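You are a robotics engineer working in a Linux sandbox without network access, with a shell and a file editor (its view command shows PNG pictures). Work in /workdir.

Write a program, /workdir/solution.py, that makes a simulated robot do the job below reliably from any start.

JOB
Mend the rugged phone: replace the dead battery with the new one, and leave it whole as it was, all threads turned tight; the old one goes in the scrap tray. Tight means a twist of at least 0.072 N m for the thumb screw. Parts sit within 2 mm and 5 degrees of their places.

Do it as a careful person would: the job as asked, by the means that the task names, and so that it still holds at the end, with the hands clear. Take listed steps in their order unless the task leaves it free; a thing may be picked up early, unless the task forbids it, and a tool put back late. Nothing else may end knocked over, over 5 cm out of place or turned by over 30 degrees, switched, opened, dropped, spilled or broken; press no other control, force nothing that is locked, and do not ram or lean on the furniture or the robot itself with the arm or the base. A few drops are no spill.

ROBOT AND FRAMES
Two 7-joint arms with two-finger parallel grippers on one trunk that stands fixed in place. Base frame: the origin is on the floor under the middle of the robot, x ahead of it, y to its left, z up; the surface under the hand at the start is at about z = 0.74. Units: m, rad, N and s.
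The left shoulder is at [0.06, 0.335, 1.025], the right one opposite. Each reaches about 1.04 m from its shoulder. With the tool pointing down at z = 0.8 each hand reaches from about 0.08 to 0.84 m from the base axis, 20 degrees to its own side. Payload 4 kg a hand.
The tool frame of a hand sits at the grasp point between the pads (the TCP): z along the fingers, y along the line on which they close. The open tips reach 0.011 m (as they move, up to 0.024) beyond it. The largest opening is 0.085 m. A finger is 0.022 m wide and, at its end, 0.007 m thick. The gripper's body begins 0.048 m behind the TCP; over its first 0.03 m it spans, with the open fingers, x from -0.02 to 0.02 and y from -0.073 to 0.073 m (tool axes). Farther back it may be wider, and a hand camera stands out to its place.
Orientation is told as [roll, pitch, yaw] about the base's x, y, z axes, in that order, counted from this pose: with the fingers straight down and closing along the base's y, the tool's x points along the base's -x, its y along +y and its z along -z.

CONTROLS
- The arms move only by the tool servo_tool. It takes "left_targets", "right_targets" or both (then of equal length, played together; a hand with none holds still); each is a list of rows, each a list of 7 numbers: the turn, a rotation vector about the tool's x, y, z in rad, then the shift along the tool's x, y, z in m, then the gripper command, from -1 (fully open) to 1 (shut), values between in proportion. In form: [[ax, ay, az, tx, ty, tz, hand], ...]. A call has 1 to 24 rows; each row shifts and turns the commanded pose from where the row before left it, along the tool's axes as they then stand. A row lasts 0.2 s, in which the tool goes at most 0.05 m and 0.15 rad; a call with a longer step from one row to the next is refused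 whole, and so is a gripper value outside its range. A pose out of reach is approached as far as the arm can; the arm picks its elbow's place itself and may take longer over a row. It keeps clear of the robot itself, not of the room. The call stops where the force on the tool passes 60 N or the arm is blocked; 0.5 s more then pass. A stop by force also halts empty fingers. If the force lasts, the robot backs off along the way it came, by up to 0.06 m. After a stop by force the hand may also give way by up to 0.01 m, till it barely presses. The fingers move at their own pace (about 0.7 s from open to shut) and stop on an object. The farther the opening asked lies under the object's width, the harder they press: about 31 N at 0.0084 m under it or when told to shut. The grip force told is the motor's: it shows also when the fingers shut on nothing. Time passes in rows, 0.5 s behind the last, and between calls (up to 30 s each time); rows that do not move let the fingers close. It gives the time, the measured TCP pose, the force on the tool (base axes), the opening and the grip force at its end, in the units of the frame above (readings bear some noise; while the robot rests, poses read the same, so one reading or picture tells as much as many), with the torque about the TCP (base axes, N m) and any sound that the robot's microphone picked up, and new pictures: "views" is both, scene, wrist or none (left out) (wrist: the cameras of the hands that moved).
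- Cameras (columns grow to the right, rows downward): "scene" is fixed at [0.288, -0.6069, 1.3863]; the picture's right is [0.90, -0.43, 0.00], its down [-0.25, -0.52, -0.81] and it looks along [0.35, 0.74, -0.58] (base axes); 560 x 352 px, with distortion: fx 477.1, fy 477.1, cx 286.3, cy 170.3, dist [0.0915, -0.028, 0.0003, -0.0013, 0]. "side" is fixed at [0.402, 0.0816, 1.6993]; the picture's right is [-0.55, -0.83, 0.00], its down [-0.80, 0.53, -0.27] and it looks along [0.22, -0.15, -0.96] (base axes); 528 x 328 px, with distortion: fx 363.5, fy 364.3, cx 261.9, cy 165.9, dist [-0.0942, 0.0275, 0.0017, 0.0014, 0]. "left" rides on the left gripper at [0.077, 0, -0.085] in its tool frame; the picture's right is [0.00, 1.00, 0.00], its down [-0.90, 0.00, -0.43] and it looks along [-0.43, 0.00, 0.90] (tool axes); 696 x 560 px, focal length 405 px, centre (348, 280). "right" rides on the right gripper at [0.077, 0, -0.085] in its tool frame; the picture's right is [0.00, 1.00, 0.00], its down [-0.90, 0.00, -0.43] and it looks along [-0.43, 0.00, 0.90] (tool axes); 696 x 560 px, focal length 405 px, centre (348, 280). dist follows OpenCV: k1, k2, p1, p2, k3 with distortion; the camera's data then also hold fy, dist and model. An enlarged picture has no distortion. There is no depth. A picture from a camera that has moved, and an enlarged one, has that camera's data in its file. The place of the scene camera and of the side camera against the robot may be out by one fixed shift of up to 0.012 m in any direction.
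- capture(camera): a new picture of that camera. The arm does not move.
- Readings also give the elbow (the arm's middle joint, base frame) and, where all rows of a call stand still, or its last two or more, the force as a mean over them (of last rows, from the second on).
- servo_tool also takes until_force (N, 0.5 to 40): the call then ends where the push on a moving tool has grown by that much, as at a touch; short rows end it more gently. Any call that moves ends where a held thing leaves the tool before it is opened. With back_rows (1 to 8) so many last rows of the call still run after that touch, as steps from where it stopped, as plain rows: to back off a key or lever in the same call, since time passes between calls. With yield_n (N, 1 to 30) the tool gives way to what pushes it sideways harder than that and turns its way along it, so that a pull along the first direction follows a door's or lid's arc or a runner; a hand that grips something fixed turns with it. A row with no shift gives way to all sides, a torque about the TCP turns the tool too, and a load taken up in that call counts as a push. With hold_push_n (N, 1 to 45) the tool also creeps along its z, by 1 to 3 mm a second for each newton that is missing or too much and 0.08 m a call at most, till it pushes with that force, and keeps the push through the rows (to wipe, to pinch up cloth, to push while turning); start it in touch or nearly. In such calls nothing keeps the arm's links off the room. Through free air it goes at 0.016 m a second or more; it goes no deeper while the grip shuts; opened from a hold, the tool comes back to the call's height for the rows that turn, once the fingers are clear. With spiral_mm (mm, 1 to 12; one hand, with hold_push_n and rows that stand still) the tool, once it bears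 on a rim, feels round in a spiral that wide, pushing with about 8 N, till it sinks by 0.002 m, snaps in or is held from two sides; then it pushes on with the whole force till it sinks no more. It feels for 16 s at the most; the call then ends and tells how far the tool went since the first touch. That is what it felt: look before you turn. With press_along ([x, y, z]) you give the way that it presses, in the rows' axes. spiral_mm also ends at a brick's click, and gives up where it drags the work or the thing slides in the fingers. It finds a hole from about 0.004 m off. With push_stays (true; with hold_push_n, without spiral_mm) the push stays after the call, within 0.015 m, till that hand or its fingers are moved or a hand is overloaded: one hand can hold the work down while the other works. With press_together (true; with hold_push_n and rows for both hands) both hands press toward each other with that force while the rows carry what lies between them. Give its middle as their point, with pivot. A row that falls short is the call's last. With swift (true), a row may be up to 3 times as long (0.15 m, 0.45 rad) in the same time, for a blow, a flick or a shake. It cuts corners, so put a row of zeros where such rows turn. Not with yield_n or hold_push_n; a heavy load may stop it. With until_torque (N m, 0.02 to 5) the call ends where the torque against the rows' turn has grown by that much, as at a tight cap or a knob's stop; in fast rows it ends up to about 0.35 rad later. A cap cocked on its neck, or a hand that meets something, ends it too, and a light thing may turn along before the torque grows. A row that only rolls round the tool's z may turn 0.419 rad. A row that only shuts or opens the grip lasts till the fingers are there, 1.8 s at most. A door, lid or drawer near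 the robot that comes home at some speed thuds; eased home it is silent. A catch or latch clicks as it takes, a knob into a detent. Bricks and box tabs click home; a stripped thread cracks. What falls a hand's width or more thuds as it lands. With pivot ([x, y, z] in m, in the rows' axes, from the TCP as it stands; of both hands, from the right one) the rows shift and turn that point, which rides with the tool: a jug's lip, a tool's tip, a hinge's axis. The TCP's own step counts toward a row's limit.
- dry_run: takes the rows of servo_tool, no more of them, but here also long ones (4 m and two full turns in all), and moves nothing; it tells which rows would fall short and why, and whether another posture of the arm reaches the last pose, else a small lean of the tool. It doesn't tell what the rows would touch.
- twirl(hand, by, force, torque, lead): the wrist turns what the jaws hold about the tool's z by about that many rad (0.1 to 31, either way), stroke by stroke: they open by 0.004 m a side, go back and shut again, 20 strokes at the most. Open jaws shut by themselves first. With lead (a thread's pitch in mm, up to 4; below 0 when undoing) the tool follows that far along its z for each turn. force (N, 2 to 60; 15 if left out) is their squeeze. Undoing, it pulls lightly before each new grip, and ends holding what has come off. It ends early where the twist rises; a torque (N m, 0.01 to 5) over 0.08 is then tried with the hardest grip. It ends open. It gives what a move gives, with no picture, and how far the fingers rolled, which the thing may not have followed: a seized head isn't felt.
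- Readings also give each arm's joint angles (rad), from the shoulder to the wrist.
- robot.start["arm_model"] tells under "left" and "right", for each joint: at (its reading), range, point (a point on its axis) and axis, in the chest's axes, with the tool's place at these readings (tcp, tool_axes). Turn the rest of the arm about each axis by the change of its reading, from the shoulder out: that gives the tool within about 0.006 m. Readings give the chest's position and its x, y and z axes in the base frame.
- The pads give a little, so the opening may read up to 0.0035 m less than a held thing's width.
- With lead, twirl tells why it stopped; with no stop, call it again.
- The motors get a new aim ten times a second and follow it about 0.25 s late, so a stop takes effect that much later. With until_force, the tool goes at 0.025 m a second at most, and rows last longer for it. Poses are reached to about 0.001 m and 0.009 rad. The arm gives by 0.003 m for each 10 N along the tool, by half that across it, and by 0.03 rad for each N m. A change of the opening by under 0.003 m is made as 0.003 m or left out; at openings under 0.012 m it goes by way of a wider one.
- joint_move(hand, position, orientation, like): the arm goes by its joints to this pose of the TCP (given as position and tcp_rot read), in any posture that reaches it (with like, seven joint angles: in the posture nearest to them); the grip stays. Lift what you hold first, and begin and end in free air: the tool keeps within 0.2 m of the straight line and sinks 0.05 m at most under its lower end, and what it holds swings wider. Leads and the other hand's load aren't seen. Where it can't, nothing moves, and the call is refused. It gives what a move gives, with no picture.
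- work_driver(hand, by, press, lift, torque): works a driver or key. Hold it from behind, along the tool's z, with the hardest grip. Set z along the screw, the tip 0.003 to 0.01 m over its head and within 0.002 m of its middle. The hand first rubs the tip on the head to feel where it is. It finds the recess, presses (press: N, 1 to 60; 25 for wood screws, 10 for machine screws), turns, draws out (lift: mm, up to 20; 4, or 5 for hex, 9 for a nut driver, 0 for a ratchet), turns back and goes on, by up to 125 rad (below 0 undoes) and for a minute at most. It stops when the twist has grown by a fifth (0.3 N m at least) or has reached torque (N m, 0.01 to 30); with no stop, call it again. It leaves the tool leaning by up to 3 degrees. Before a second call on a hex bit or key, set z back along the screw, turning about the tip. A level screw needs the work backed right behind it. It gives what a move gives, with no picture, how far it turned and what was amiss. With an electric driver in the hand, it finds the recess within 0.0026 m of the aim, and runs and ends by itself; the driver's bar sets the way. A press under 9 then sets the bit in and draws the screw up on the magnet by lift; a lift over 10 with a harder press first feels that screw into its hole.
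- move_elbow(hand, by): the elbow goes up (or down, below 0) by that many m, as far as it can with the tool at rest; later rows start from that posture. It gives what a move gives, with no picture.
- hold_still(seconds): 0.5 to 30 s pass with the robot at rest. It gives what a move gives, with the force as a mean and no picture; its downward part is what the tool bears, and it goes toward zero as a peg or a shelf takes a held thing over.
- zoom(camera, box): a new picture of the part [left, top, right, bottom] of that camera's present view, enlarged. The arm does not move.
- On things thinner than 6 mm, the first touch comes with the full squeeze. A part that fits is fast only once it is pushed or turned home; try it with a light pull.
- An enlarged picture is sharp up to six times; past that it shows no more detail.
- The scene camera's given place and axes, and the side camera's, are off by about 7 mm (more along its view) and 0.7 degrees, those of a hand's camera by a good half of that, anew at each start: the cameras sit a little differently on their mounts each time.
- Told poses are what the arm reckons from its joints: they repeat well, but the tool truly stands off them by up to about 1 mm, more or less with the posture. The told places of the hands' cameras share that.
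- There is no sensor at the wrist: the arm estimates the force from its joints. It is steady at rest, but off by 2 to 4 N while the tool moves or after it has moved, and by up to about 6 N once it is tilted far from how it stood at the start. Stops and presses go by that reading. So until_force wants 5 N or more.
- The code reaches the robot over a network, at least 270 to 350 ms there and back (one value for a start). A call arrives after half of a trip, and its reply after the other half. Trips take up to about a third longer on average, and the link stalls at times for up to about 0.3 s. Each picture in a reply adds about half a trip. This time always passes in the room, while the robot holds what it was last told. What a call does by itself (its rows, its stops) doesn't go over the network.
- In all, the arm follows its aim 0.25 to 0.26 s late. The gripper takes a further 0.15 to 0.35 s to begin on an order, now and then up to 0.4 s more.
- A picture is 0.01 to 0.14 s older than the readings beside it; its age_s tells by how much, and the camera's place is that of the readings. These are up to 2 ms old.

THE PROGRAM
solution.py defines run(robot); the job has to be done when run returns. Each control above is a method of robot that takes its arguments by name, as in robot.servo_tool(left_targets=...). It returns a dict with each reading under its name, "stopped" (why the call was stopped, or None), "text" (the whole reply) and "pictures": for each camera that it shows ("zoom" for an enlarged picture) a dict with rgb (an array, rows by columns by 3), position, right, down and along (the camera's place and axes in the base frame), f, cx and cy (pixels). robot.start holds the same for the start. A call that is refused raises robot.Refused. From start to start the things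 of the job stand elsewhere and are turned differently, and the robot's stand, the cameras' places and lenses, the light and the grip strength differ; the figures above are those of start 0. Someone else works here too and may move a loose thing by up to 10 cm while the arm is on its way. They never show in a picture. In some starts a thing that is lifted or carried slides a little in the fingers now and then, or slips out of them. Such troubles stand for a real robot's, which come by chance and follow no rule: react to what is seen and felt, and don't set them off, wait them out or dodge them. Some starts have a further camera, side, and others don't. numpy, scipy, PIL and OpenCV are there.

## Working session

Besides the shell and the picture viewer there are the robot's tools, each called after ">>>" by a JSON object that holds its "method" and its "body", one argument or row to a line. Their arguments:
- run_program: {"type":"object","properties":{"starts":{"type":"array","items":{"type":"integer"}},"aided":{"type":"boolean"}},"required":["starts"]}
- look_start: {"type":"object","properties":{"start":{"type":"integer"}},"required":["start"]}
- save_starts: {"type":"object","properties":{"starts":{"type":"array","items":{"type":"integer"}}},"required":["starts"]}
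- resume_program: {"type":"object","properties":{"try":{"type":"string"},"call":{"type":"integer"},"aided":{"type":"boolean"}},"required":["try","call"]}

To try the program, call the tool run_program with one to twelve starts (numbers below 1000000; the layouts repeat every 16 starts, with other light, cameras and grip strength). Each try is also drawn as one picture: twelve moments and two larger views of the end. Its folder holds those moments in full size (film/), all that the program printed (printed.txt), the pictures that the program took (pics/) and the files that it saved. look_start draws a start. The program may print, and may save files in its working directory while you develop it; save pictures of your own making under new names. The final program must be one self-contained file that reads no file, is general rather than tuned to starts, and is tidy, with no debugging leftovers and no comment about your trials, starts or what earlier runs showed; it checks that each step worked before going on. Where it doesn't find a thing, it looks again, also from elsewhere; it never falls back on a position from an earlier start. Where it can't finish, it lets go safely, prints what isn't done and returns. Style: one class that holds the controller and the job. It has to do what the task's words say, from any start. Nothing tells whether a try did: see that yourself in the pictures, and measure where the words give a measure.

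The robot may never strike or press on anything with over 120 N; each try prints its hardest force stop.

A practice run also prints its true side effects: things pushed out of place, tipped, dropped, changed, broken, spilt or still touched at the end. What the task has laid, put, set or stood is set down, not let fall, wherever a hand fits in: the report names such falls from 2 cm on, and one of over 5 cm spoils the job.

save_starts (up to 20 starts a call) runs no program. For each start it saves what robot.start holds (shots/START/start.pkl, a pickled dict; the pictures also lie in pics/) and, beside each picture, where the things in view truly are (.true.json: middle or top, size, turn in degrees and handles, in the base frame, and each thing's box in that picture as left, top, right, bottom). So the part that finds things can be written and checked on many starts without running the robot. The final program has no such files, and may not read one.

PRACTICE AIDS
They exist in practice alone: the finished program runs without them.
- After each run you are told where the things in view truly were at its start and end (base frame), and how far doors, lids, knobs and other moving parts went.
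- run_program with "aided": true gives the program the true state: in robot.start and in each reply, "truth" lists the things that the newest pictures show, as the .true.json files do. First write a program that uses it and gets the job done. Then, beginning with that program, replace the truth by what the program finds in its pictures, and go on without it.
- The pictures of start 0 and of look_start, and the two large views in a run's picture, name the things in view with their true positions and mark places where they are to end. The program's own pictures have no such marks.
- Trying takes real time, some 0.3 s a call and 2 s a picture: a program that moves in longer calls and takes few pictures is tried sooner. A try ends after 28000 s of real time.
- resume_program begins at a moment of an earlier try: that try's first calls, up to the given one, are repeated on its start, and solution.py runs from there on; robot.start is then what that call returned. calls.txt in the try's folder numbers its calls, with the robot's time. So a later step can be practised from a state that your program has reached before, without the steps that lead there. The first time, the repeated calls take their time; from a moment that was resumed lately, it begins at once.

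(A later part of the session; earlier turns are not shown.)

```bash
cd /workdir && sed -n 330,720p job.py
```

```text
def right_way(view, pose):
    """Tells whether a battery's body lies on that side of its label on which a pose has it."""
    def colours(offsets):
        points = [[(LABEL_X + x, y, 0) for y in np.linspace(-0.016, 0.016, 17)] for x in offsets]
        return sample(view.rgb, project(view, placed(pose, points)))

    body = np.median(colours((-0.0075, 0.0075)), axis=(0, 1))
    here, opposite = (np.median(abs(colours(way * np.arange(0.012, 0.042, 0.002)) - body).sum(-1)) for way in (1, -1))
    return here < opposite


def rough_poses(view, part, near, half):
    """Where a part may lie: at a pose, or at its height and up to a distance from it."""
    yield near
    for score, patch in spot(view, part, near[:3, 3], half, near[2, 3], count=3):
        yaw = nearest_angle(heading(patch), heading(near), PI)
        if score > 0.25:
            yield from (frame(*patch[:3, 3], yaw + way * PI / 2) for way in range(4 if part.name in BATTERIES else 1))
    if part.name in BATTERIES:
        label = part._replace(size=LABEL_SIZE, colour=BATTERIES[part.name])
        for score, patch in spot(view, label, near[:3, 3], half + 0.02, near[2, 3], count=3, penalty=3):
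            if score > 0.1:
                yield from (patch @ frame(yaw=way) @ frame(-LABEL_X) for way in (0, PI))


def recognise(view, part, near, half):
    """Finds a part at the height of a pose and up to a distance from it; gives its pose, or None."""
    best, best_share = None, 0.6
    for rough in rough_poses(view, part, near, half):
        pose, share = match(view, part, rough)
        if share > best_share and (part.name not in BATTERIES or right_way(view, pose)):
            best, best_share = pose, share
        if best_share > 0.9:
            break
    return best


def slide_along(view, marks, pose, direction):
    """How far a part lies off a pose in one direction, by the edges that face that way; None if unseen."""
    marks = marks[marks[:, 3:6] @ pose[:3, :3].T @ direction > 0.9]
    shifts = np.arange(-0.0045, 0.0045, 0.00005)
    points = placed(pose, marks[:, :3]) + shifts[:, None, None] * direction
    soft = cv2.GaussianBlur(view.rgb, (0, 0), 1.0)
    inner, outer = (sample(soft, project(view, points + side * direction)) for side in (-0.0004, 0.0004))
    fall = ((inner - outer) * marks[:, 6:]).sum(-1).mean(1)
    return shifts[fall.argmax()] if fall.max() > 8 else None


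def free_spots(view, centre, half, z, size, colour, count):
    """Separate places of a given size where nothing lies; those of the colour and near the centre first."""
    grid = ground_grid(centre, half, z)
    pixels = project(view, grid)
    soft = cv2.GaussianBlur(np.log(view.rgb + 20), (0, 0), 1.5)
    slope = np.hypot(*np.gradient(soft, axis=(0, 1))).max(-1).astype(np.float32)
    ground = np.maximum(colour_map(view.rgb, 'blue'), colour_map(view.rgb, 'table'))
    taken = (sample(slope, pixels, 1) > 0.03) | (sample(ground, pixels) < 0.5)
    other = sample(colour_map(view.rgb, colour), pixels) < 0.5
    window = (int(size[1] / 0.002), int(size[0] / 0.002))
    cost = (cv2.blur(30 * taken + 0.3 * other, window, borderType=cv2.BORDER_REPLICATE)
            + np.linalg.norm(grid[..., :2] - centre[:2], axis=-1))
    spots = []
    for _ in range(count):
        spots.append(grid[np.unravel_index(cost.argmin(), cost.shape)])
        cost[(abs(grid - spots[-1])[..., :2] < 0.85 * np.array(size)).all(-1)] = np.inf
    return spots


def corrected(view, fix):
    return view._replace(camera=view.camera @ frame(*fix))


def calibrate(views, poses, z):
    """The hand camera's mounting error and the cover's pose, from views of its stripes at height z."""
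    scale = np.array([1e-3] * 3 + [3e-3] * 3 + [1e-3, 1e-3, 3e-3, 1e-4])
    edges = [find_edges(view, STRIPES, pose, 2) for view, pose in zip(views, poses)]

    def unpack(unknowns):
        values = unknowns * scale
        outline = STRIPES + np.pad(STRIPES[:, 3:6] * values[9], ((0, 0), (0, 6)))
        return values[:6], frame(*poses[-1][:2, 3] + values[6:8], z, heading(poses[-1]) + values[8]), outline

    def errors(unknowns):
        fix, cover, outline = unpack(unknowns)
        return [misfit(corrected(view, fix), outline, cover, found) for view, found in zip(views, edges)]

    solved = least_squares(lambda unknowns: np.concatenate(errors(unknowns) + [0.1 * unknowns[:6]]),
                           np.zeros(10), loss='soft_l1', f_scale=0.3).x
    return *unpack(solved)[:2], max(np.median(abs(error)) for error in errors(solved))


# ---------------------------------------------------------------------------- the job

class Mender:
    """The controller and the job."""

    def __init__(self, robot):
        self.robot, self.reply = robot, robot.start
        self.opening = {'left': WIDE, 'right': WIDE}
        self.stance, self.aim = {}, {}
        for hand in self.opening:
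            self.follow(hand)
        self.camera_fix = np.zeros(6)
        self.phone = frame(0.64, -0.05, NOMINAL_RIM)
        self.places = {}            # where each thing was last seen or put
        self.spots = []             # free places to put things down
        self.load = None            # the part in the right hand
        self.held = None            # its pose in the hand's frame
        self.undone = {1: 0.0, -1: 0.0}   # turns, for the far and the near screw
        self.head_top = {}          # of each screw when it is tight
        self.snapped = False

    # ------------------------------------------------------------------------ moving

    def hand_pose(self, hand='right'):
        roll, pitch, yaw = self.reply[hand + '_tcp_rot']
        return frame(*self.reply[hand + '_position'], yaw, pitch, roll) @ frame(z=-TIP)

    def follow(self, hand):
        """Goes on from where the hand really is."""
        pose = self.hand_pose(hand)
        self.aim[hand] = pose @ TOOL
        self.stance[hand] = stance_of(pose, np.mean(roll_range(pose[:3, 3])) if hand == 'right' else 1.0)

    def play(self, steps, hand='right', **options):
        """Runs (stance, opening) pairs as rows; tells whether the arm got through them all."""
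        for first in range(0, len(steps), 24):
            batch, rows = steps[first:first + 24], []
            path = np.array([self.stance[hand]] + [stance for stance, _ in batch])
            for stance, opening in batch:
                change = np.linalg.inv(self.aim[hand]) @ frame(*stance) @ TOOL
                row = np.r_[Rotation.from_matrix(change[:3, :3]).as_rotvec(), change[:3, 3]]
                row = np.where(abs(row) < [3e-4] * 3 + [1e-4] * 3, 0, row.round(4))
                change[:3, :3], change[:3, 3] = Rotation.from_rotvec(row[:3]).as_matrix(), row[3:]
                self.aim[hand] = self.aim[hand] @ change
                rows.append([*row.tolist(), float(np.clip(1 - 2 * opening / WIDE, -1, 1))])
            self.stance[hand], self.opening[hand] = batch[-1]
            self.reply = self.robot.servo_tool(**{hand + '_targets': rows}, **options)
            self.snapped |= any(text.startswith('heard') and 'snap' in text for text in self.reply['text'].splitlines())
            stopped = self.reply['stopped'] or ('out of reach' if 'out of reach' in self.reply['text'] else '')
            if stopped:
                self.follow(hand)
            if "row's line" in stopped:
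                way = np.linspace(path[:-1], path[1:], 200).reshape(-1, 6)
                self.stance[hand] = way[np.linalg.norm((way - self.stance[hand]) * np.repeat([1, 0.2], 3), axis=1).argmin()]
                self.aim[hand] = frame(*self.stance[hand]) @ TOOL
            if self.load and ('left the tool' in stopped or self.reply['right_width'] < self.opening['right'] + 0.004):
                self.lose_load()
            if stopped:
                return False
        return True

    def trim(self, share):
        """Lets the next rows make up for a share of the right hand's level error."""
        self.aim['right'][:2, 3] += share * (self.reply['right_position'] - self.aim['right'][:3, 3])[:2]

    def move(self, *path, hand='right', opening=None, step=0.04, turn=0.14, **options):
        """Goes through stances in straight lines, and comes to rest at each."""
        opening = self.opening[hand] if opening is None else opening
        stances = []
        for start, goal in zip((self.stance[hand], *path), path):
            if abs(goal - start).max() > 1e-4 or goal is path[-1]:
                stances += line(start, goal, step, turn) + [goal]
        if hand == 'right':
            stances = [drawn_in(stance) for stance in stances]
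        return self.play([(stance, opening) for stance in stances], hand, **options)

    def travel(self, goal, opening=None, exact=True):
        """Takes the right hand to a stance by a way that clears the things on the table."""
        clear = self.phone[2, 3] + (CARRY if self.load else 0.035)
        here = self.stance['right']
        path = [here + up(max(0, clear - here[2])), goal + up(max(0, clear - goal[2])), goal]
        pace = {} if self.load else dict(step=0.05, turn=0.42, swift=True)
        if not self.move(*path, opening=opening, **pace) and (exact or self.reply['stopped']):
            raise Trouble('the right hand did not get through: ' + (self.reply['stopped'] or 'out of reach'))
        self.aim['right'][:3, 3] += 0.4 * (self.reply['right_position'] - self.aim['right'][:3, 3])

    def swing(self, hand, stance, posture, retries=5):
        """Takes a hand to a stance by its joints, into a given posture; the way is not always found at once."""
        try:
            self.reply = self.robot.joint_move(hand=hand, position=(frame(*stance) @ TOOL)[:3, 3].tolist(),
                                               orientation=[0.0, float(stance[4]), float(stance[3])], like=posture)
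        except self.robot.Refused:
            if not retries:
                raise
            return self.swing(hand, stance, posture, retries - 1)
        self.follow(hand)
        if self.reply['stopped']:
            raise Trouble(f'the {hand} hand did not get through: ' + self.reply['stopped'])

    def rise(self, height, step=0.004, hand='right'):
        return self.move(self.stance[hand] + up(height), hand=hand, step=step)

    def grip(self, opening, hand='right'):
        self.play([(self.stance[hand], opening)], hand)
        return self.reply[hand + '_width']

    def touch(self, target, normal=(0, 0, 1), hand='right'):
        """Lowers the hand onto something that should stop it at a point; gives how high above that it ends."""
        gap = np.inf
        for _ in range(4):
            here = self.stance[hand]
            goal = here + up((target - here[:3]) @ normal - 0.009, normal)
            free = self.play([(stance, self.opening[hand]) for stance in line(here, goal, 0.0018)], hand, until_force=6)
            before, gap = gap, (self.hand_pose(hand)[:3, 3] - target) @ normal
            if free or gap < 0.001 or gap > before - 0.0004:
                break
        return gap

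    def feel(self, point, yaw=-PI, push=False, doubt=0.0):
        """The height at which the shut fingertips meet something near a point, whose height may be in doubt."""
        stance = within_reach(point + [0, 0, 0.012], yaw) + up(-0.012)
        stance[:3] -= 0.008 * np.sign(stance[4]) * frame(yaw=yaw)[:3, 0] + [0, 0, tip_rise(0, stance[4])]
        self.travel(stance + up(0.007 + doubt), 0.0)
        self.touch(stance[:3] - [0, 0, doubt])
        if push:
            self.push()
        height = point[2] + self.hand_pose()[2, 3] - stance[2]
        self.rise(0.01)
        return height

    def push(self):
        """Pushes down firmly on what the right hand touches, and eases off again."""
        self.move(self.stance['right'] + up(-0.027), step=0.002, until_force=32)
        self.rise(self.hand_pose()[2, 3] - self.stance['right'][2])

    # ------------------------------------------------------------------------ looking

    def picture(self):
        shot = self.robot.capture(camera='right')['pictures']['right']
        return corrected(View(np.asarray(shot['rgb'], np.float32), self.hand_pose() @ CAMERA, shot['f'],
                              np.array([shot['cx'], shot['cy']]) - 0.5), self.camera_fix)

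    def look(self, point, yaw, height=0.15):
        """A picture of a point, from the empty right hand's camera at a height above it."""
        hand = point + placed(frame(yaw=yaw), CAMERA[:3, 2] * height / CAMERA[2, 2] - CAMERA[:3, 3])
        hand[2] = max(hand[2], self.phone[2, 3] + 0.015)
        self.travel(stance_at(hand, yaw), WIDE, exact=False)
        return self.picture()

    def sweep(self, centre, z):
        """Wide views of a place and then of its surroundings, each with the point that it is aimed at."""
        for dx, dy in ((0, 0), (-0.05, -0.15), (-0.05, 0.15), (-0.2, -0.05), (-0.15, -0.3), (-0.2, 0.2)):
            point = np.array([centre[0] + dx, centre[1] + dy, z])
            yield self.look(point, bearing(point) - 0.4, 0.3), point

    def grasp_yaw(self, pose, turn):
        low, high = roll_range(pose[:3, 3])
        return nearest_angle(heading(pose) + turn, np.clip(turn, low + PI / 2, high - PI / 2), PI)

    def measure(self, part, guess):
        """A close look at a part near where it should be; gives its pose, or None."""
        view = self.look(guess[:3, 3], self.grasp_yaw(guess, part.turn))
        pose, share = fit(view, part.marks, snap(view, part.marks, guess, 0.004), FLAT)
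        return pose if share > 0.85 and tilt(guess) < LEVEL else recognise(view, part, guess, 0.05)

    def seek(self, part, centre):
        """Seeks a part in its seat, on the table and on the phone."""
        self.free_phone()
        rim = self.phone[2, 3]
        pose = self.measure(part, self.seat_of(part)) if self.on_phone(frame(*centre[:2])) else None
        if pose is not None:
            return pose
        for view, point in self.sweep(centre, rim + MAT_Z):
            for around, half, z in ((point, 0.2, rim + MAT_Z + part.size[2]), (self.phone[:3, 3], 0.12, rim + 0.004)):
                rough = recognise(view, part, frame(*around[:2], z, heading(self.phone)), half)
                if rough is not None and abs(rough[2, 3] - z) < 0.025 and rough[0, 3] < self.phone[0, 3] + 0.14:
                    pose = recognise(self.look(rough[:3, 3], self.grasp_yaw(rough, part.turn)), part, rough, 0.05)
                    if pose is not None:
                        return pose
        raise Trouble(f'the {part.name} was not found')

    def find(self, part):
        """A part's pose, by a close look where it was last or else by a search."""
        guess = self.places[part.name]
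        pose = None if np.isnan(guess[2, 3]) else self.measure(part, guess)
        self.places[part.name] = self.seek(part, guess[:3, 3]) if pose is None else pose
        return self.places[part.name]

    def place_of(self, part):
        """Where a part was last seen or put; one that has been lost is sought."""
        return self.find(part) if np.isnan(self.places[part.name][2, 3]) else self.places[part.name]

    def find_area(self, area, z):
        """The pose of the mat or the tray, from a view that is aimed at it."""
        guess = self.places.get(area.name, self.phone)
        for view, point in self.sweep(guess[:3, 3], z):
            score, pose = spot(view, area, point, 0.25, z)[0]
            if score > 0.25 and np.linalg.norm(pose[:2, 3] - point[:2]) > 0.04:
                point = pose[:3, 3]
                score, pose = spot(self.look(point, bearing(point) - 0.4, 0.3), area, point, 0.1, z)[0]
            if score > 0.35:
                self.places[area.name] = pose
                return pose
        raise Trouble(f'the {area.name} was not found')

    def choose_spots(self, part):
        """Looks for free places for a part: on the mat, or for the cover on the table before it."""
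        centre, size, colour = self.places[MAT.name][:3, 3], (max(0.07, part.size[0] + 0.036), 0.07), 'blue'
        if part is COVER:
            centre, size, colour = centre + [-0.19, 0.04, TABLE_Z - MAT_Z], (0.16, 0.11), 'table'
        view = self.look(centre, bearing(centre) - 0.4, 0.26)
        self.spots = free_spots(view, centre, 0.17, centre[2], size, colour, 3)

    def measure_phone(self, yaw):
        """Measures the open phone by its bay and its screw holes; gives the picture."""
        for turn in (0, 0.4, -0.4):
            view = self.look(self.phone[:3, 3], yaw + turn)
            pose, share = fit(view, OPEN_PHONE, snap(view, OPEN_PHONE, self.phone, 0.002, 0.03), FLAT)
            if share > 0.45:
                self.phone = pose
                return view
        raise Trouble('the open phone was not seen in its jig')

    def hole_spacing(self):
        """How far apart the phone's screw holes seem to be; farther when the phone has been raised."""
        view = self.picture()
        far, near = (fit(view, SCREW_HOLE, snap(view, SCREW_HOLE, self.phone @ frame(x), 0.006, 0), FLAT)[0]
                     for x in (SCREW_X, -SCREW_X))
        return np.linalg.norm(far[:3, 3] - near[:3, 3])

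    def phone_swell(self):
        """How much too wide the phone seems to be; more when it has been raised."""
        view = self.picture()
        return sum(slide_along(view, PHONE_SIDES, self.phone, side * self.phone[:3, 1]) or 0.0 for side in (1, -1))

    def seat_of(self, part):
        return self.phone @ frame(part.seat[0], 0, part.seat[1])

    def in_seat(self, part, pose, within=0.003):
        return np.linalg.norm(pose[:3, 3] - self.seat_of(part)[:3, 3]) < within and tilt(pose) < 0.12

    def on_phone(self, pose):
        return inside(pose[:3, 3], self.phone, 0.2, 0.11)

    def scrapped(self, tray):
        """Looks whether the dead battery lies in the tray."""
        view = self.look(tray[:3, 3], bearing(tray[:3, 3]) - 0.4, 0.2)
        score, pose = spot(view, DEAD_BATTERY, tray[:3, 3], 0.02, self.phone[2, 3] + MAT_Z + DEAD_BATTERY.size[2])[0]
        return inside((pose if score > 0.5 else self.find(DEAD_BATTERY))[:3, 3], tray, *TRAY.size[:2])

    def load_offset(self):
        """How far the held part lies off its assumed place along the hand's x; None if it isn't seen."""
        hand = self.hand_pose()
        return slide_along(self.picture(), self.load.marks, hand @ self.held, hand[:3, 0])

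    # ------------------------------------------------------------------------ handling

    def take(self, part, pose, turn, aside=0.0):
        """Grips a part and lifts it a little; tells whether the fingers got hold of it."""
        yaw, rim = self.grasp_yaw(pose, turn), self.phone[2, 3]
        width = part.size[1] if abs(np.cos(turn)) > 0.5 else part.size[0]
        opening, seated, flat = width + 0.009, self.in_seat(part, pose), tilt(pose) < LEVEL
        if flat or seated:
            pose = frame(*pose[:2, 3], (self.seat_of(part) if seated else pose)[2, 3], heading(pose))
        grasp = frame(yaw=yaw - heading(pose)) @ frame(aside)
        if flat or seated:
            lean = max((within_reach([*place[:2, 3], rim + 0.02], yaw)[4] for place in (pose, self.seat_of(part))), key=abs)
        else:
            lean = min((lean for lean in np.arange(-0.6, 0.61, 0.02)
                        if stretch(stance_of(pose @ grasp @ frame(pitch=lean), yaw) + up(0.03)) <= REACH), key=abs, default=None)
            if lean is None:
                return False
        grasp = grasp @ frame(pitch=lean)
        top, normal = stance_of(pose @ grasp, yaw), pose[:3, 2]
        ready = top + up(0.007 - tip_rise(opening, lean), normal)
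        above = max(0.0, rim + 0.006 - pose[2, 3] - 0.007) + (0.0 if flat else 0.02)
        self.travel(ready + up(above), opening)
        if above < 0.002 or self.move(ready, step=0.005, until_force=8) or self.stance['right'][2] < ready[2] + 0.002:
            gap = self.touch(top[:3] - (part.size[2] + tip_rise(opening, lean)) * normal, normal)
            on_ground = pose[2, 3] - part.size[2] + gap < rim + MAT_Z + 0.0012
            if flat and on_ground and abs(gap) < 0.005:
                sight = placed(frame(yaw=self.grasp_yaw(pose, part.turn)), CAMERA[:3, 2])
                pose[:3, 3] += sight * gap / sight[2]
                top, gap = stance_of(pose @ grasp, yaw), 0.0
            depth = min(part.depth if flat or seated else part.size[2], part.size[2] - gap - 0.0007)
            if depth > 0.0025:
                self.move(top + up(-depth - tip_rise(width, lean), normal), step=0.002)
                if abs(self.grip(width - 0.009) - width) < 0.003:
                    self.lift(part, pose, grasp)
                    return True
                self.grip(opening)
        self.rise(0.012)
        return False

    def lift(self, part, pose, grasp):
        """Notes how a gripped part sits in the hand, lifts it clear and, if it lay tilted, holds it level."""
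        x, _, z = placed(np.linalg.inv(self.hand_pose()), pose[:3, 3])
        self.load, self.held = part, np.linalg.inv(grasp)
        self.held[:3, 3] = x, 0, z
```

```bash
cd /workdir && sed -n 720,1100p job.py; cat harness.py stub.py summ.sh ed.py
```

```text
        self.held[:3, 3] = x, 0, z
        self.held[0, 3] += self.load_offset() or 0.0
        in_bay = self.on_phone(pose) and pose[2, 3] < self.phone[2, 3] - 0.002
        if part is COVER and self.in_seat(part, pose):
            self.ease_off()
        elif tilt(pose) > 0.12 and self.on_phone(pose):
            uphill = np.array([0, 0, 1]) - pose[2, 2] * pose[:3, 2]
            self.move(self.stance['right'] + up(0.003, uphill / np.linalg.norm(uphill)), step=0.002)
        caught = part.name in BATTERIES and in_bay and not self.ease_out(pose)
        start = self.hand_pose()[2, 3]
        while self.hand_pose()[2, 3] < start + 0.005:
            if caught or self.stance['right'][2] > start + 0.025 or not self.rise(0.008, 0.002):
                self.release()
                raise Trouble(f'the {part.name} did not come along')
        if tilt(pose) > LEVEL:
            self.rise(max(0.0, self.phone[2, 3] + CARRY - self.stance['right'][2]), 0.01)
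            self.move(stance_at(self.stance['right'][:3], self.stance['right'][3], stance_of(grasp, 0)[4]))

    def ease_off(self):
        """Raises the gripped cover a little; if the phone comes along, sets it back and frees the screws anew."""
        swell = self.phone_swell()
        self.rise(0.012, 0.002)
        if self.phone_swell() > swell + 0.0008:
            self.rise(-0.012, 0.002)
            self.release()
            for side in self.undone:
                self.undone[side] = FREE_TURNS
                self.run_screw(side, FREE_TURNS - 0.3)
                self.run_screw(side, FREE_TURNS + 0.5)
            raise Trouble('a screw still held the cover')

    def ease_out(self, pose):
        """Raises a gripped battery past the lip of the bay; tells whether it got there and the phone stayed down."""
        across, spacing, start = self.phone[:3, 1], self.hole_spacing(), self.hand_pose()[2, 3]
        askew = nearest_angle(heading(pose) - heading(self.phone), 0, PI)
        middle = self.stance['right'] - np.r_[across * ((pose - self.phone)[:3, 3] @ across), askew, 0, 0]
        for aside in (0, 0.0008, -0.0008, 0.0016, -0.0016):
            stance = middle + np.r_[aside * across, 0, 0, 0]
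            self.move(stance, stance + up(0.005), step=0.002)
            if self.hand_pose()[2, 3] > start + 0.003 and self.hole_spacing() < spacing + 0.001:
                return True
            self.move(stance, step=0.002)
        return False

    def shift(self, part):
        """Takes a part by whichever sides can be gripped, and lays it on a free place."""
        turns = [part.turn] if part is COVER else [part.turn, part.turn + PI / 2]
        if not any(self.take(part, self.find(part), turn, aside) for aside in (0, 0.008, -0.008) for turn in turns):
            raise Trouble(f'the {part.name} could not be gripped')
        self.put_down()

    def fetch(self, part):
        """Takes a part by its proper sides; one that lies badly is first moved to a free place."""
        pose = self.find(part)
        for _ in range(3):
            if tilt(pose) < LEVEL:
                if self.take(part, pose, part.turn):
                    if not self.on_phone(pose):
                        self.spots = [pose[:3, 3] - [0, 0, part.size[2]]] + self.spots
                    return
                missed, pose = pose, self.find(part)
                if np.linalg.norm(pose[:2, 3] - missed[:2, 3]) > 0.003:
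                    continue
            self.choose_spots(part)
            self.shift(part)
            pose = self.find(part)
        raise Trouble(f'the {part.name} could not be gripped')

    def stance_for(self, pose):
        """The stance that brings the held part to a pose."""
        return stance_of(pose @ np.linalg.inv(self.held), -PI + 0.4)

    def carry_over(self, stance):
        self.travel(stance + up(self.phone[2, 3] + CARRY - stance[2]))

    def lose_load(self):
        part, self.load = self.load, None
        self.places[part.name] = frame(*self.hand_pose()[:2, 3], np.nan)
        raise Trouble(f'the {part.name} slipped out of the fingers')

    def release(self):
        if self.load:
            self.places[self.load.name], self.load = self.hand_pose() @ self.held, None
        self.grip(min(WIDE, self.reply['right_width'] + 0.008))
        self.rise(0.012)

    def put_down(self):
        """Sets the held part down on the first of the chosen places that proves to be free."""
        part = self.load
        for point in self.spots:
            top = point[2] + part.size[2]
            stance = self.stance_for(frame(*point[:2], top, heading(self.phone)))
            stance[3] = nearest_angle(stance[3], self.stance['right'][3], PI if self.on_phone(self.hand_pose()) else 2 * PI)
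            self.carry_over(stance)
            self.move(stance + up(0.014))
            if self.touch(stance[:3]) < 0.0055:
                self.release()
                self.places[part.name][2, 3] = min(top, self.places[part.name][2, 3])
                return
        self.release()

    def insert(self, part):
        """Lowers the held part into its seat, and tries round about it where it meets an edge."""
        self.carry_over(self.stance_for(self.seat_of(part)))
        for number, offset in enumerate(SEARCH):
            stance = self.stance_for(self.seat_of(part) @ frame(*offset))
            self.move(stance + up(part.entry + 0.002), step=0.004)
            self.trim(0.6)
            if number % 3 == 0:
                slid = self.load_offset()
                if slid is None or abs(slid) > 0.0005:
                    raise Trouble(f'the {part.name} has slid in the fingers')
            if self.touch(stance[:3]) < 0.0022 + 0.0001 * number:
                if part.name in CLIPS:
                    self.push()
                if part.name not in CLIPS or self.snapped or self.hand_pose()[2, 3] < stance[2] + 0.0007:
                    return
            self.trim(0.3)
        raise Trouble(f'the {part.name} did not go into its place')

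    def stand_aside(self):
        if self.on_phone(self.hand_pose()):
            self.travel(stance_at(self.phone[:3, 3] + [-0.02, -0.17, 0.05], self.stance['right'][3]))

    def phone_is_held(self):
        return self.reply['left_wrist_force'][2] > 15

    def hold_phone(self):
        """The left hand holds the phone down in its jig, leaning out of the right hand's way."""
        if self.phone_is_held():
            return
        self.free_phone()
        self.stand_aside()
        yaw, lean = heading(self.phone) + 2.25, PI / 3
        on_rim = stance_at(placed(self.phone, [-0.047, 0.031, 0]) - 0.011 * frame(yaw=yaw, pitch=lean)[:3, 0], yaw, lean)
        self.swing('left', on_rim + up(0.08), LEFT_HOLDING)
        if not self.move(on_rim + up(0.008), hand='left') or abs(self.touch(on_rim[:3], hand='left')) > 0.003:
            raise Trouble('the left hand did not find the rim of the phone')
        down = -self.aim['left'][2, :3]
        self.play([(self.stance['left'], 0.0)] * 5, 'left', hold_push_n=30, press_along=down.tolist(), push_stays=True)
        if not self.phone_is_held():
            raise Trouble('the left hand does not press on the phone')

    def free_phone(self):
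        """Takes the left hand back to its place of rest."""
        if np.linalg.norm(self.stance['left'][:3] - LEFT_REST[:3]) > 0.05:
            self.stand_aside()
            self.rise(max(0.0, self.phone[2, 3] + 0.1 - self.stance['left'][2]), 0.02, 'left')
            self.swing('left', LEFT_REST, LEFT_RESTING)

    # ------------------------------------------------------------------------ the screws

    def screw_point(self, side, height):
        """A point on a screw's axis, at a height above the underside of its head."""
        return placed(self.seat_of(COVER), [side * SCREW_X, 0, height + PITCH * np.clip(self.undone[side], 0, FREE_TURNS)])

    def screw_stroke(self, side):
        return stroke_on(self.screw_point(side, 0.0012))

    def reach_screw(self, side):
        stances = self.screw_stroke(side)
        middle = stances[len(stances) // 2]
        self.travel(middle + up(0.014), 0.028)
        if not self.move(middle, step=0.004, until_force=8) and self.stance['right'][2] > middle[2] + 0.002:
            raise Trouble('the fingers met something beside a screw')

    def turn_screw(self, side, goal, squeeze=0.010, **options):
        """One stroke toward a count of turns undone; tells whether the hand got through it."""
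        angle = 2 * PI * (goal - self.undone[side])
        stances = self.screw_stroke(side)[::1 if angle > 0 else -1]
        while len(stances) > 2 and abs(stances[-1][3] - stances[1][3]) > abs(angle):
            stances.pop(0)
        start, here = stances[0][3], self.stance['right'][3]
        back = sorted((stance for stance in self.screw_stroke(side) if min(here, start) < stance[3] < max(here, start)),
                      key=lambda stance: abs(stance[3] - here))
        back = back[::2 if stances[0][4] else 1] + [stances[0]] * 2
        self.play([(stance, 0.028) for stance in back] + [(stances[0], squeeze)], swift=True)
        if abs(self.reply['right_width'] - HEAD) > 0.003:
            raise Trouble('the fingers missed a screw')
        end = self.undone[side] + (stances[-1][3] - start) / (2 * PI)
        if angle > 0:       # a light pull keeps a freed screw from catching again; a light push starts it
            pull = 0.002 if end > FREE_TURNS - 0.2 else 0.0
        else:
            pull = -0.001 if self.undone[side] > FREE_TURNS - 1.5 else 0.0
        steps = [(stance + up(PITCH * (stance[3] - start) / (2 * PI) + pull), squeeze) for stance in stances[not pull:]]
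        through = self.play(steps + [(steps[-1][0], 0.028)], **options)
        self.undone[side] += (self.stance['right'][3] - start) / (2 * PI)
        if not through:
            self.grip(0.028)
        return through

    def run_screw(self, side, goal):
        way = np.sign(goal - self.undone[side])
        self.reach_screw(side)
        while way * (goal - self.undone[side]) > 0:
            if not self.turn_screw(side, goal):
                raise Trouble('a screw could not be turned')

    def count_turns(self, side):
        """Feels by how many turns a screw stands out."""
        top = self.feel(self.screw_point(side, HEAD_HEIGHT))
        self.undone[side] = (top - self.head_top.setdefault(side, top)) / PITCH
        return self.undone[side]

    def undo_screw(self, side):
        """Undoes a screw until it stands loose in the cover."""
        self.count_turns(side)
        for doubt in (1, 2):
            self.run_screw(side, FREE_TURNS + 0.3)
            if self.count_turns(side) > FREE_TURNS - doubt:
                return
        raise Trouble('a screw has not come free')

    def tighten_screw(self, side):
        """Runs a screw down, turns on until the pads slip on its head, and feels for the twist."""
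        if not -2 < self.count_turns(side) < 8:
            raise Trouble('a screw does not stand in the cover')
        if self.undone[side] > 0.7:
            self.run_screw(side, -0.2)
            if self.count_turns(side) > 1.8:
                raise Trouble('a screw has not gone down')
        self.run_screw(side, min(self.undone[side], 0) - 0.8)
        if all(self.turn_screw(side, self.undone[side] - 0.15, squeeze, until_torque=TIGHT)
               for squeeze in (0.009, 0.008, 0.008, 0.007)):
            raise Trouble('a screw does not get tight')

    # ------------------------------------------------------------------------ the steps

    def get_ready(self):
        """Brings both arms from whatever posture they have into the one that the job needs."""
        self.swing('left', LEFT_REST, LEFT_RESTING)
        self.grip(0.0, 'left')
        self.swing('right', RIGHT_READY, RIGHT_WORKING)

    def survey(self):
        """Finds the phone, calibrates the hand's camera on the cover, and feels the cover's height."""
        for view, point in self.sweep(self.phone[:3, 3], NOMINAL_RIM):
            cover = recognise(view, COVER, frame(*point + [0, 0, COVER.seat[1]]), 0.2)
            if cover is not None:
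                break
        else:
            raise Trouble('the phone was not found')
        mat = spot(view, MAT, cover[:3, 3], 0.3, NOMINAL_RIM + MAT_Z)[0][1]
        views, poses = [], []
        for dx, dy, yaw, height in SURVEY:
            view = self.look(cover[:3, 3] + [dx, dy, 0], yaw, height)
            seen = recognise(view, COVER, cover, 0.02)
            if seen is not None:
                views.append(view)
                poses.append(fit(view, STRIPES, seen, FREE)[0])
        if len(views) < len(SURVEY) - 2:
            raise Trouble('the cover was not seen clearly')
        top = self.feel(np.mean(poses, 0)[:3, 3], doubt=0.012)
        fix, cover, error = calibrate(views, poses, top)
        if error > 5:
            raise Trouble('the views of the cover do not agree')
        self.camera_fix = self.camera_fix + fix
        self.phone = cover @ frame(z=-COVER.seat[1])
        mat[2, 3] = self.phone[2, 3] + MAT_Z
        self.places = {part.name: self.seat_of(part) for part in (COVER, BRACKET, CONNECTOR, DEAD_BATTERY)}
        self.places[MAT.name], self.places[NEW_BATTERY.name] = mat, frame(*mat[:2, 3], np.nan)

    def remove(self, part):
        """Takes a part off the phone and lays it aside."""
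        if self.on_phone(self.place_of(part)):
            self.choose_spots(part)
            if part.name in CLIPS and self.in_seat(part, self.places[part.name]):
                self.hold_phone()
            self.shift(part)
            if self.on_phone(self.find(part)):
                raise Trouble(f'the {part.name} still lies on the phone')

    def scrap_battery(self):
        """Sets the dead battery down in the scrap tray."""
        part, floor = DEAD_BATTERY, self.phone[2, 3] + MAT_Z
        self.free_phone()
        tray = self.find_area(TRAY, floor + TRAY.size[2] / 2)
        if self.in_seat(part, self.places[part.name]):
            self.measure_phone(part.turn)
        elif self.scrapped(tray):
            return
        self.fetch(part)
        point = [*tray[:2, 3], self.phone[2, 3] + CARRY]
        square = within_reach(point, nearest_angle(heading(tray), self.stance['right'][3], PI / 2))
        stance = square if abs(square[4]) < 0.1 else within_reach(point, bearing(point) - PI)
        dip = part.size[1] / 2 * abs(np.sin(stance[4]))
        self.travel(stance + up(max(0.0, dip - 0.007)))
        stance[2] = floor + part.size[2] - self.held[2, 3] + dip
        self.move(stance + up(0.02))
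        if self.touch(stance[:3]) > 0.012:
            raise Trouble('the dead battery met something above the floor of the tray')
        self.release()
        if not self.scrapped(tray):
            raise Trouble('the dead battery is not in the tray')

    def install(self, part):
        """Puts a part in its place in the phone, and presses a clip till it snaps."""
        if not self.on_phone(self.place_of(part)):
            self.measure_phone(part.turn)
        elif part.name in CLIPS and self.in_seat(part, self.places[part.name]):
            self.hold_phone()
        self.fetch(part)
        self.snapped = False
        self.insert(part)
        self.release()
        self.free_phone()
        top = self.seat_of(part)[:3, 3]
        if part.name in CLIPS and not self.snapped:
            if self.feel(top, part.turn, push=True) > top[2] + 0.0007 and not self.snapped:
                raise Trouble(f'the {part.name} has not snapped home')
        pose = self.find(part)
        if not self.in_seat(part, pose, 0.002):
            raise Trouble(f'the {part.name} does not sit in its place')
        if part is COVER:
            self.phone = frame(*pose[:2, 3], self.phone[2, 3], heading(pose))

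    def clear_hands(self):
        self.free_phone()
        self.travel(stance_at(self.phone[:3, 3] + [-0.25, -0.05, 0.25], -0.5 * PI), WIDE, exact=False)

    def attempt(self, step, *arguments):
        """Does a step; after trouble it lets go safely and tries again. Tells whether it is done."""
        for _ in range(8):
            try:
                step(*arguments)
                return True
            except (Trouble, self.robot.Refused) as trouble:
                print(f'Trouble: {trouble}.')
                self.let_go()
        return False

    def let_go(self):
        """Frees the right hand: what it holds is set down first."""
        for action in (self.put_down, self.release) if self.load else (self.release,):
            try:
                self.follow('right')
                return action()
            except (Trouble, self.robot.Refused) as trouble:
                print(f'Trouble: {trouble}.')

    def steps(self):
        screws = {'far': 1, 'near': -1}
        return [('get the arms ready', self.get_ready), ('find the phone', self.survey),
                *[(f'undo the {name} screw', self.undo_screw, side) for name, side in screws.items()],
                *[(f'take off the {part.name}', self.remove, part) for part in (COVER, BRACKET, CONNECTOR)],
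                ('scrap the dead battery', self.scrap_battery),
                *[(f'put in the {part.name}', self.install, part) for part in (NEW_BATTERY, CONNECTOR, BRACKET, COVER)],
                *[(f'tighten the {name} screw', self.tighten_screw, side) for name, side in screws.items()]]

    def work(self):
        steps = self.steps()
        while steps and self.attempt(*steps[0][1:]):
            steps.pop(0)
        self.attempt(self.clear_hands)
        print('Not done: ' + ', '.join(step[0] for step in steps) + '.' if steps else 'The phone is mended.')


def run(robot):
    Mender(robot).work()
import numpy as np, pickle, json, functools, time, traceback, sys
import job
from job import *
np.set_printoptions(precision=4,suppress=True,linewidth=200)
LOG=[]
def log(*a):
    with open('log.txt','a') as f: f.write(' '.join(str(x) for x in a)+'\n')
def sp(T): return None if T is None else f'({T[0,3]:.4f},{T[1,3]:.4f},{T[2,3]:.4f})y{np.degrees(heading(T)):.1f}t{np.degrees(tilt(T)):.1f}'
def show(x):
    if isinstance(x,Part): return x.name
    if isinstance(x,View): return 'view'
    if isinstance(x,np.ndarray) and x.shape==(4,4): return sp(x)
    if isinstance(x,np.ndarray) and x.ndim>1: return f'arr{x.shape}'
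    if isinstance(x,(float,np.floating)): return f'{x:.4f}'
    if isinstance(x,(list,tuple)): return '['+', '.join(show(i) for i in x[:4])+(' ..%d'%len(x) if len(x)>4 else '')+']'
    return str(x)
class Wrap:
    def __init__(s,robot,n=0): s.r=robot; s.start=robot.start; s.Refused=robot.Refused; s.n=n; s.m=None; s.tr=None
    def __getattr__(s,name):
        def f(**k):
            r=getattr(s.r,name)(**k); s.n+=1
            if r.get('truth'): s.tr=r['truth']
            if name in('capture','zoom'): log(f'      [{s.n}] {name}'); return r
            h='left' if 'left_targets' in k or k.get('hand')=='left' else 'right'
            extra=[l[:130] for l in r['text'].split('\n') if not l.startswith(('left_','right_','chest','clock','stopped','right joints','left joints','stops so far'))]
            rows=k.get(h+'_targets',[]); o={a:b for a,b in k.items() if 'targets' not in a and a not in('swift','press_along')}
            e=(np.array(r[h+'_position'])-s.m.aim[h][:3,3])*1e3
            log(f"      [{s.n}] {h[0]}{len(rows)} {o or ''} t={r['clock']} p={r[h+'_position']} e={e.round(1)} r={r[h+'_tcp_rot']} F={r[h+'_wrist_force']} Tz={r[h+'_ft_torque'][2]} w={r[h+'_width']} g={r[h+'_gripper_force']}",('elb=%s j7=%s'%(r['left_elbow'],r['left_joint angles'][6]) if h=='left' else ''),(r['stopped'] or '').replace('the force on the tool changed by as much as was asked','FORCE').replace('stopped in ','').replace('; the commanded pose is now the measured pose','')[:160],extra or '')
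            return r
        return f
def trace(obj,name,method=True):
    f=getattr(obj,name)
    @functools.wraps(f)
    def g(*a,**k):
        args=', '.join(show(x) for x in (a[1:] if method else a))[:70]
        if method and name not in('see_load','touch'): log(f'  >{name}({args})')
        t=time.process_time()
        r=f(*a,**k)
        if r is not None or not method: log(f'    {name}({args}) = {show(r)}'+('' if method else f' cpu{time.process_time()-t:.1f}'))
        return r
    setattr(obj,name,g)
SKIP={'hand_pose','phone_is_held','follow','play','move','travel','rise','grip','picture','look','sweep','grasp_yaw','seat_of','in_seat','on_phone','stance_for','carry_over','viewpoint','holding_path','screw_stroke','stand_aside','steps','work','trim','attempt','place_of','screw_point'}
def instrument():
    for n,f in list(vars(Mender).items()):
        if callable(f) and not n.startswith('_') and n not in SKIP: trace(Mender,n)
    for n in('match','recognise','calibrate','free_spots','spot'): trace(job,n,False)
def save(m,tag):
    d={k:v for k,v in m.__dict__.items() if k not in('robot','reply')}
    d['load']=d['load'] and d['load'].name
    pickle.dump((m.robot.n,d),open(f'ck_{tag}.pkl','wb')); log(f'=== checkpoint {tag} call {m.robot.n} t={m.reply["clock"]}')
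def begin(robot,ck=None):
    instrument(); w=Wrap(robot)
    m=Mender(w); w.m=m
    if ck:
        w.n,d=pickle.load(open(ck,'rb')); m.__dict__.update(d)
        dev=np.linalg.norm(robot.start['right_position']-m.aim['right'][:3,3]); log('resume deviation',dev)
        if dev>0.003: print('DIVERGED',dev)
        m.follow('right')
        m.load={p.name:p for p in(COVER,BRACKET,CONNECTOR,NEW_BATTERY,DEAD_BATTERY)}.get(d['load'])
    return m
def truth(m,*names):
    for t in m.robot.tr or []:
        if any(n in t['name'] for n in names): log('    TRUTH',*[v for k,v in t.items() if k not in('box','size')])

def full(robot,ck=None,first=0,last=99):
    m=begin(robot,ck)
    import builtins
    job.print=lambda *a:(builtins.print(m.reply['clock'],*a),log('!!!',*a))
    steps=m.steps()
    for i,st in enumerate(steps):
        if i<first or i>last: continue
        log('#### STEP',i,st[0],m.reply['clock'])
        if not m.attempt(*st[1:]): print('FAILED',st[0]); break
        save(m,str(i))
    else: print('ALL DONE')
    m.attempt(m.clear_hands)
    return m
import sys; sys.path.insert(0,'/workdir')
import harness
def run(robot): harness.full(robot)
#!/bin/bash
for r in "$@"; do echo "== $r"; grep "#### STEP\|!!!\|count_turns(.*=" runs/$r/log.txt | sed -e 's/#### STEP \([0-9]*\) [a-z ]*/S\1@/' -e 's/ *count_turns(.*) = /c/' | cut -c1-90 | tr '\n' ' '; echo; echo -n "touch gaps: "; awk '/#### STEP 4 /,/#### STEP 12 /' runs/$r/log.txt | grep "touch(.*=\|#### STEP" | sed -e 's/#### STEP \([0-9]*\).*/| S\1/' -e 's/.*= //' | awk '{if($1=="|")printf "%s ",$0; else printf "%.1f ",$1*1000}'; echo; echo -n "offsets: "; grep "load_offset() =" runs/$r/log.txt | awk '{printf "%.1f ",$3*1000}'; echo; grep -o "heard.*" runs/$r/log.txt | tr '\n' ' '; echo; done
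class Ed:
    def __init__(s,f='/workdir/job.py'): s.f=f; s.s=open(f).read()
    def rep(s,a,b):
        assert s.s.count(a)==1,(s.s.count(a),a); s.s=s.s.replace(a,b)
    def between(s,a,b,new):
        i=s.s.index(a); j=s.s.index(b,i) if b else len(s.s); s.s=s.s[:i]+new+s.s[j:]
    def save(s): compile(s.s,s.f,'exec'); open(s.f,'w').write(s.s)
```

View /workdir/start0/pics/000_right.png

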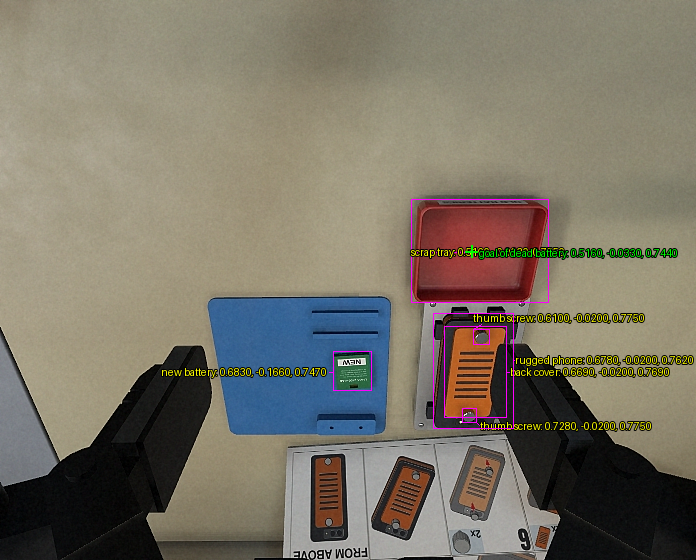

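```bash
cd /workdir && ls runs | tail -20; cat pic.py; ls runs/062_start162 | head -30; grep -n "slipped" runs/0{39,44,48,51,62}_start*/log.txt | cut -c1-120
```

```text
057_start147
058_start147
059_start147
060_start147
061_start147
062_start160
062_start161
062_start162
062_start163
062_start164
062_start165
062_start167
062_start168
062_start170
062_start171
062_start173
062_start174
063_start168
064_start168
065_start168
import sys
from t12 import *
run=sys.argv[1]; V=views(run); ims=[V[int(c)]().rgb[::-1,::-1,::-1] for c in sys.argv[2:]]
if len(ims)>1 and len(ims)%2: ims.append(ims[0]*0)
cv2.imwrite('v.png',(ims[0] if len(ims)==1 else np.vstack([np.hstack(ims[i:i+2]) for i in range(0,len(ims),2)])).astype(np.uint8))
calls.txt
ck_0.pkl
ck_1.pkl
ck_10.pkl
ck_11.pkl
ck_12.pkl
ck_2.pkl
ck_3.pkl
ck_4.pkl
ck_5.pkl
ck_6.pkl
ck_7.pkl
ck_8.pkl
ck_9.pkl
film
film.png
log.txt
pics
printed.txt
solution.py
runs/039_start16/log.txt:605:!!! Trouble: the cover slipped out of the fingers.
runs/039_start25/log.txt:217:!!! Trouble: the cover slipped out of the fingers.
runs/039_start27/log.txt:442:!!! Trouble: the new battery slipped out of the fingers.
runs/044_start18/log.txt:382:!!! Trouble: the dead battery slipped out of the fingers.
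runs/044_start22/log.txt:589:!!! Trouble: the cover slipped out of the fingers.
runs/048_start131/log.txt:411:!!! Trouble: the new battery slipped out of the fingers.
runs/048_start131/log.txt:644:!!! Trouble: the cover slipped out of the fingers.
runs/048_start139/log.txt:459:!!! Trouble: the new battery slipped out of the fingers.
runs/048_start139/log.txt:650:!!! Trouble: the cover slipped out of the fingers.
runs/048_start143/log.txt:419:!!! Trouble: the dead battery slipped out of the fingers.
runs/048_start143/log.txt:516:!!! Trouble: the dead battery slipped out of the fingers.
runs/048_start143/log.txt:593:!!! Trouble: the new battery slipped out of the fingers.
runs/048_start143/log.txt:639:!!! Trouble: the new battery slipped out of the fingers.
runs/048_start18/log.txt:533:!!! Trouble: the new battery slipped out of the fingers.
runs/051_start144/log.txt:622:!!! Trouble: the cover slipped out of the fingers.
runs/051_start149/log.txt:215:!!! Trouble: the cover slipped out of the fingers.
runs/051_start159/log.txt:529:!!! Trouble: the new battery slipped out of the fingers.
runs/051_start159/log.txt:620:!!! Trouble: the new battery slipped out of the fingers.
runs/051_start159/log.txt:818:!!! Trouble: the cover slipped out of the fingers.
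runs/062_start161/log.txt:425:!!! Trouble: the new battery slipped out of the fingers.
runs/062_start162/log.txt:257:!!! Trouble: the cover slipped out of the fingers.
runs/062_start162/log.txt:625:!!! Trouble: the cover slipped out of the fingers.
runs/062_start164/log.txt:407:!!! Trouble: the dead battery slipped out of the fingers.
runs/062_start170/log.txt:414:!!! Trouble: the new battery slipped out of the fingers.
runs/062_start170/log.txt:462:!!! Trouble: the new battery slipped out of the fingers.
runs/062_start170/log.txt:587:!!! Trouble: the new battery slipped out of the fingers.
```

```bash
cd /workdir && sed -n 228,275p runs/062_start162/log.txt | cut -c1-230; cat runs/062_start162/printed.txt | cut -c1-200 | head -30
```

```text
      [96] r11  t=338.0 p=[0.6626, 0.0305, 0.8403] e=[-0.7  0.5  0.5] r=[-0.002, 0.004, 3.14] F=[-0.5, -0.8, -0.3] Tz=0.06 w=0.0849 g=0.1   
      [97] capture
    measure(cover, (0.6689,0.0302,0.7748)y0.0t0.0) = (0.6692,0.0308,0.7748)y0.3t0.0
    find(cover) = (0.6692,0.0308,0.7748)y0.3t0.0
  >take(cover, (0.6692,0.0308,0.7748)y0.3t0.0, -3.1416, 0)
      [98] r4  t=340.3 p=[0.6686, 0.0308, 0.7988] e=[-0.1  0.1  0. ] r=[0.002, 0.017, -3.136] F=[0.6, -1.7, -0.4] Tz=0.14 w=0.0669 g=0.0   
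      [99] r15 {'until_force': 6} t=343.3 p=[0.6692, 0.0311, 0.7872] e=[ 0.4  0.3 15.3] r=[0.0, 0.017, -3.136] F=[-0.6, -1.1, 1.1] Tz=0.28 w=0.0669 g=0.2  row 11 (right hand): FORCE; the commanded pose now lies on the row's line, 
      [100] r9 {'until_force': 6} t=345.1 p=[0.6691, 0.0313, 0.7872] e=[ 0.4  0.5 15.3] r=[0.0, 0.019, -3.136] F=[-0.4, -0.6, 0.7] Tz=0.19 w=0.0669 g=0.1  row 5 (right hand): FORCE; the commanded pose now lies on the row's line, a
    touch([0.6692 0.0308 0.7569], [0. 0. 1.]) = 0.0063
      [101] r3  t=346.6 p=[0.6688, 0.0308, 0.7895] e=[ 0.1  0.  -0.6] r=[0.0, 0.021, -3.136] F=[0.0, -0.3, 0.2] Tz=0.09 w=0.0669 g=0.2   
      [102] r1  t=348.8 p=[0.6688, 0.0309, 0.7903] e=[0.1 0.1 0.2] r=[0.0, 0.019, -3.136] F=[-0.3, -0.5, 0.2] Tz=0.04 w=0.0579 g=42.7   
  >lift(cover, (0.6692,0.0308,0.7748)y0.3t0.0, (0.0000,0.0000,0.0000)y-180.0t1)
  >load_offset()
      [103] capture
    load_offset() = 0.0002
  >ease_off()
  >phone_swell()
      [104] capture
    phone_swell() = 0.0004
      [105] r8  t=352.4 p=[0.6685, 0.0307, 0.8019] e=[-0.1 -0.1 -0.2] r=[0.0, 0.021, -3.136] F=[0.0, -0.3, -1.0] Tz=-0.11 w=0.0579 g=42.8   
  >phone_swell()
      [106] capture
    phone_swell() = 0.0005
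      [107] r6  t=355.1 p=[0.6688, 0.0305, 0.8101] e=[ 0.1 -0.3 -0. ] r=[0.0, 0.021, -3.136] F=[1.3, 0.4, -1.2] Tz=-0.05 w=0.0579 g=43.1   
    take(cover, (0.6692,0.0308,0.7748)y0.3t0.0, -3.1416, 0) = True
  >put_down()
      [108] r12  t=358.4 p=[0.4926, -0.1399, 0.8119] e=[-0.6  0.  -0.6] r=[0.0, 0.021, -3.136] F=[-0.1, -0.4, -2.3] Tz=0.18 w=0.0579 g=43.2   
      [109] r2  t=359.6 p=[0.4932, -0.1404, 0.7804] e=[ 0.  -0.5 -0. ] r=[0.0, 0.019, -3.136] F=[0.1, -0.3, -1.6] Tz=-0.04 w=0.0468 g=0.0  row 2 (right hand): the held thing left the tool; the commanded pose is now the measured on
  >lose_load()
!!! Trouble: the cover slipped out of the fingers.
  >let_go()
  >release()
      [110] r1  t=360.9 p=[0.493, -0.1404, 0.7803] e=[-0.2  0.  -0.1] r=[0.0, 0.019, -3.136] F=[0.2, -0.4, -1.6] Tz=-0.03 w=0.0549 g=0.1   
      [111] r5  t=362.7 p=[0.4928, -0.1404, 0.7927] e=[-0.4  0.   0.3] r=[0.0, 0.019, -3.136] F=[0.9, -1.0, -2.1] Tz=-0.02 w=0.0549 g=0.0   
  >remove(cover)
  >find(cover)
  >seek(cover, [ 0.4937 -0.1404     nan])
  >free_phone()
      [112] r13  t=367.1 p=[0.4273, -0.1423, 0.9588] e=[-0.2 -0.4 -0.2] r=[-0.004, -0.002, 0.023] F=[0.1, 0.0, -1.0] Tz=0.17 w=0.0849 g=0.1   
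      [113] capture
    match(view, cover, (0.4937,-0.1404,0.7549)y0.0t0.0) = [(0.4919,-0.1539,0.7509)y4.3t0.3, 0.9680] cpu0.6
    recognise(view, cover, (0.4937,-0.1404,0.7549)y0.0t0.0, 0.2000) = (0.4919,-0.1539,0.7509)y4.3t0.3 cpu0.6
      [114] r11  t=371.9 p=[0.4868, -0.1546, 0.8157] e=[ 0.3 -0.2 -0.1] r=[0.0, 0.003, -3.067] F=[-0.3, -1.3, -0.5] Tz=0.09 w=0.0849 g=0.0   
      [115] capture
    match(view, cover, (0.4919,-0.1539,0.7509)y4.3t0.3) = [(0.4922,-0.1546,0.7510)y4.2t0.0, 0.9530] cpu0.2
    recognise(view, cover, (0.4919,-0.1539,0.7509)y4.3t0.3, 0.0500) = (0.4922,-0.1546,0.7510)y4.2t0.0 cpu0.2
    seek(cover, [ 0.4937 -0.1404     nan]) = (0.4922,-0.1546,0.7510)y4.2t0.0
    find(cover) = (0.4922,-0.1546,0.7510)y4.2t0.0
359.6 Trouble: the cover slipped out of the fingers.
665.4 Trouble: the cover slipped out of the fingers.
948.8 Trouble: a screw does not stand in the cover.
959.1 Trouble: a screw does not stand in the cover.
969.7 Trouble: a screw does not stand in the cover.
980.0 Trouble: a screw does not stand in the cover.
990.3 Trouble: a screw does not stand in the cover.
1000.8 Trouble: a screw does not stand in the cover.
1011.4 Trouble: a screw does not stand in the cover.
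1021.9 Trouble: a screw does not stand in the cover.
FAILED tighten the near screw
```

```bash
cd /workdir && python3 pic.py 062_start162 251 301 2>&1 | tail -3; ls runs/062_start162/pics | head -50 | tr '\n' ' '
```

```text
000_left.json 000_left.png 000_right.json 000_right.png 000_scene.json 000_scene.png 000_side.json 000_side.png 007_right.json 007_right.png 010_right.json 010_right.png 012_right.json 012_right.png 015_right.json 015_right.png 017_right.json 017_right.png 020_right.json 020_right.png 022_right.json 022_right.png 025_right.json 025_right.png 027_right.json 027_right.png 030_right.json 030_right.png 032_right.json 032_right.png 035_right.json 035_right.png 127_right.json 127_right.png 129_right.json 129_right.png 136_right.json 136_right.png 137_right.json 137_right.png 139_right.json 139_right.png 147_right.json 147_right.png 149_right.json 149_right.png 151_right.json 151_right.png 158_right.json 158_right.png 
```

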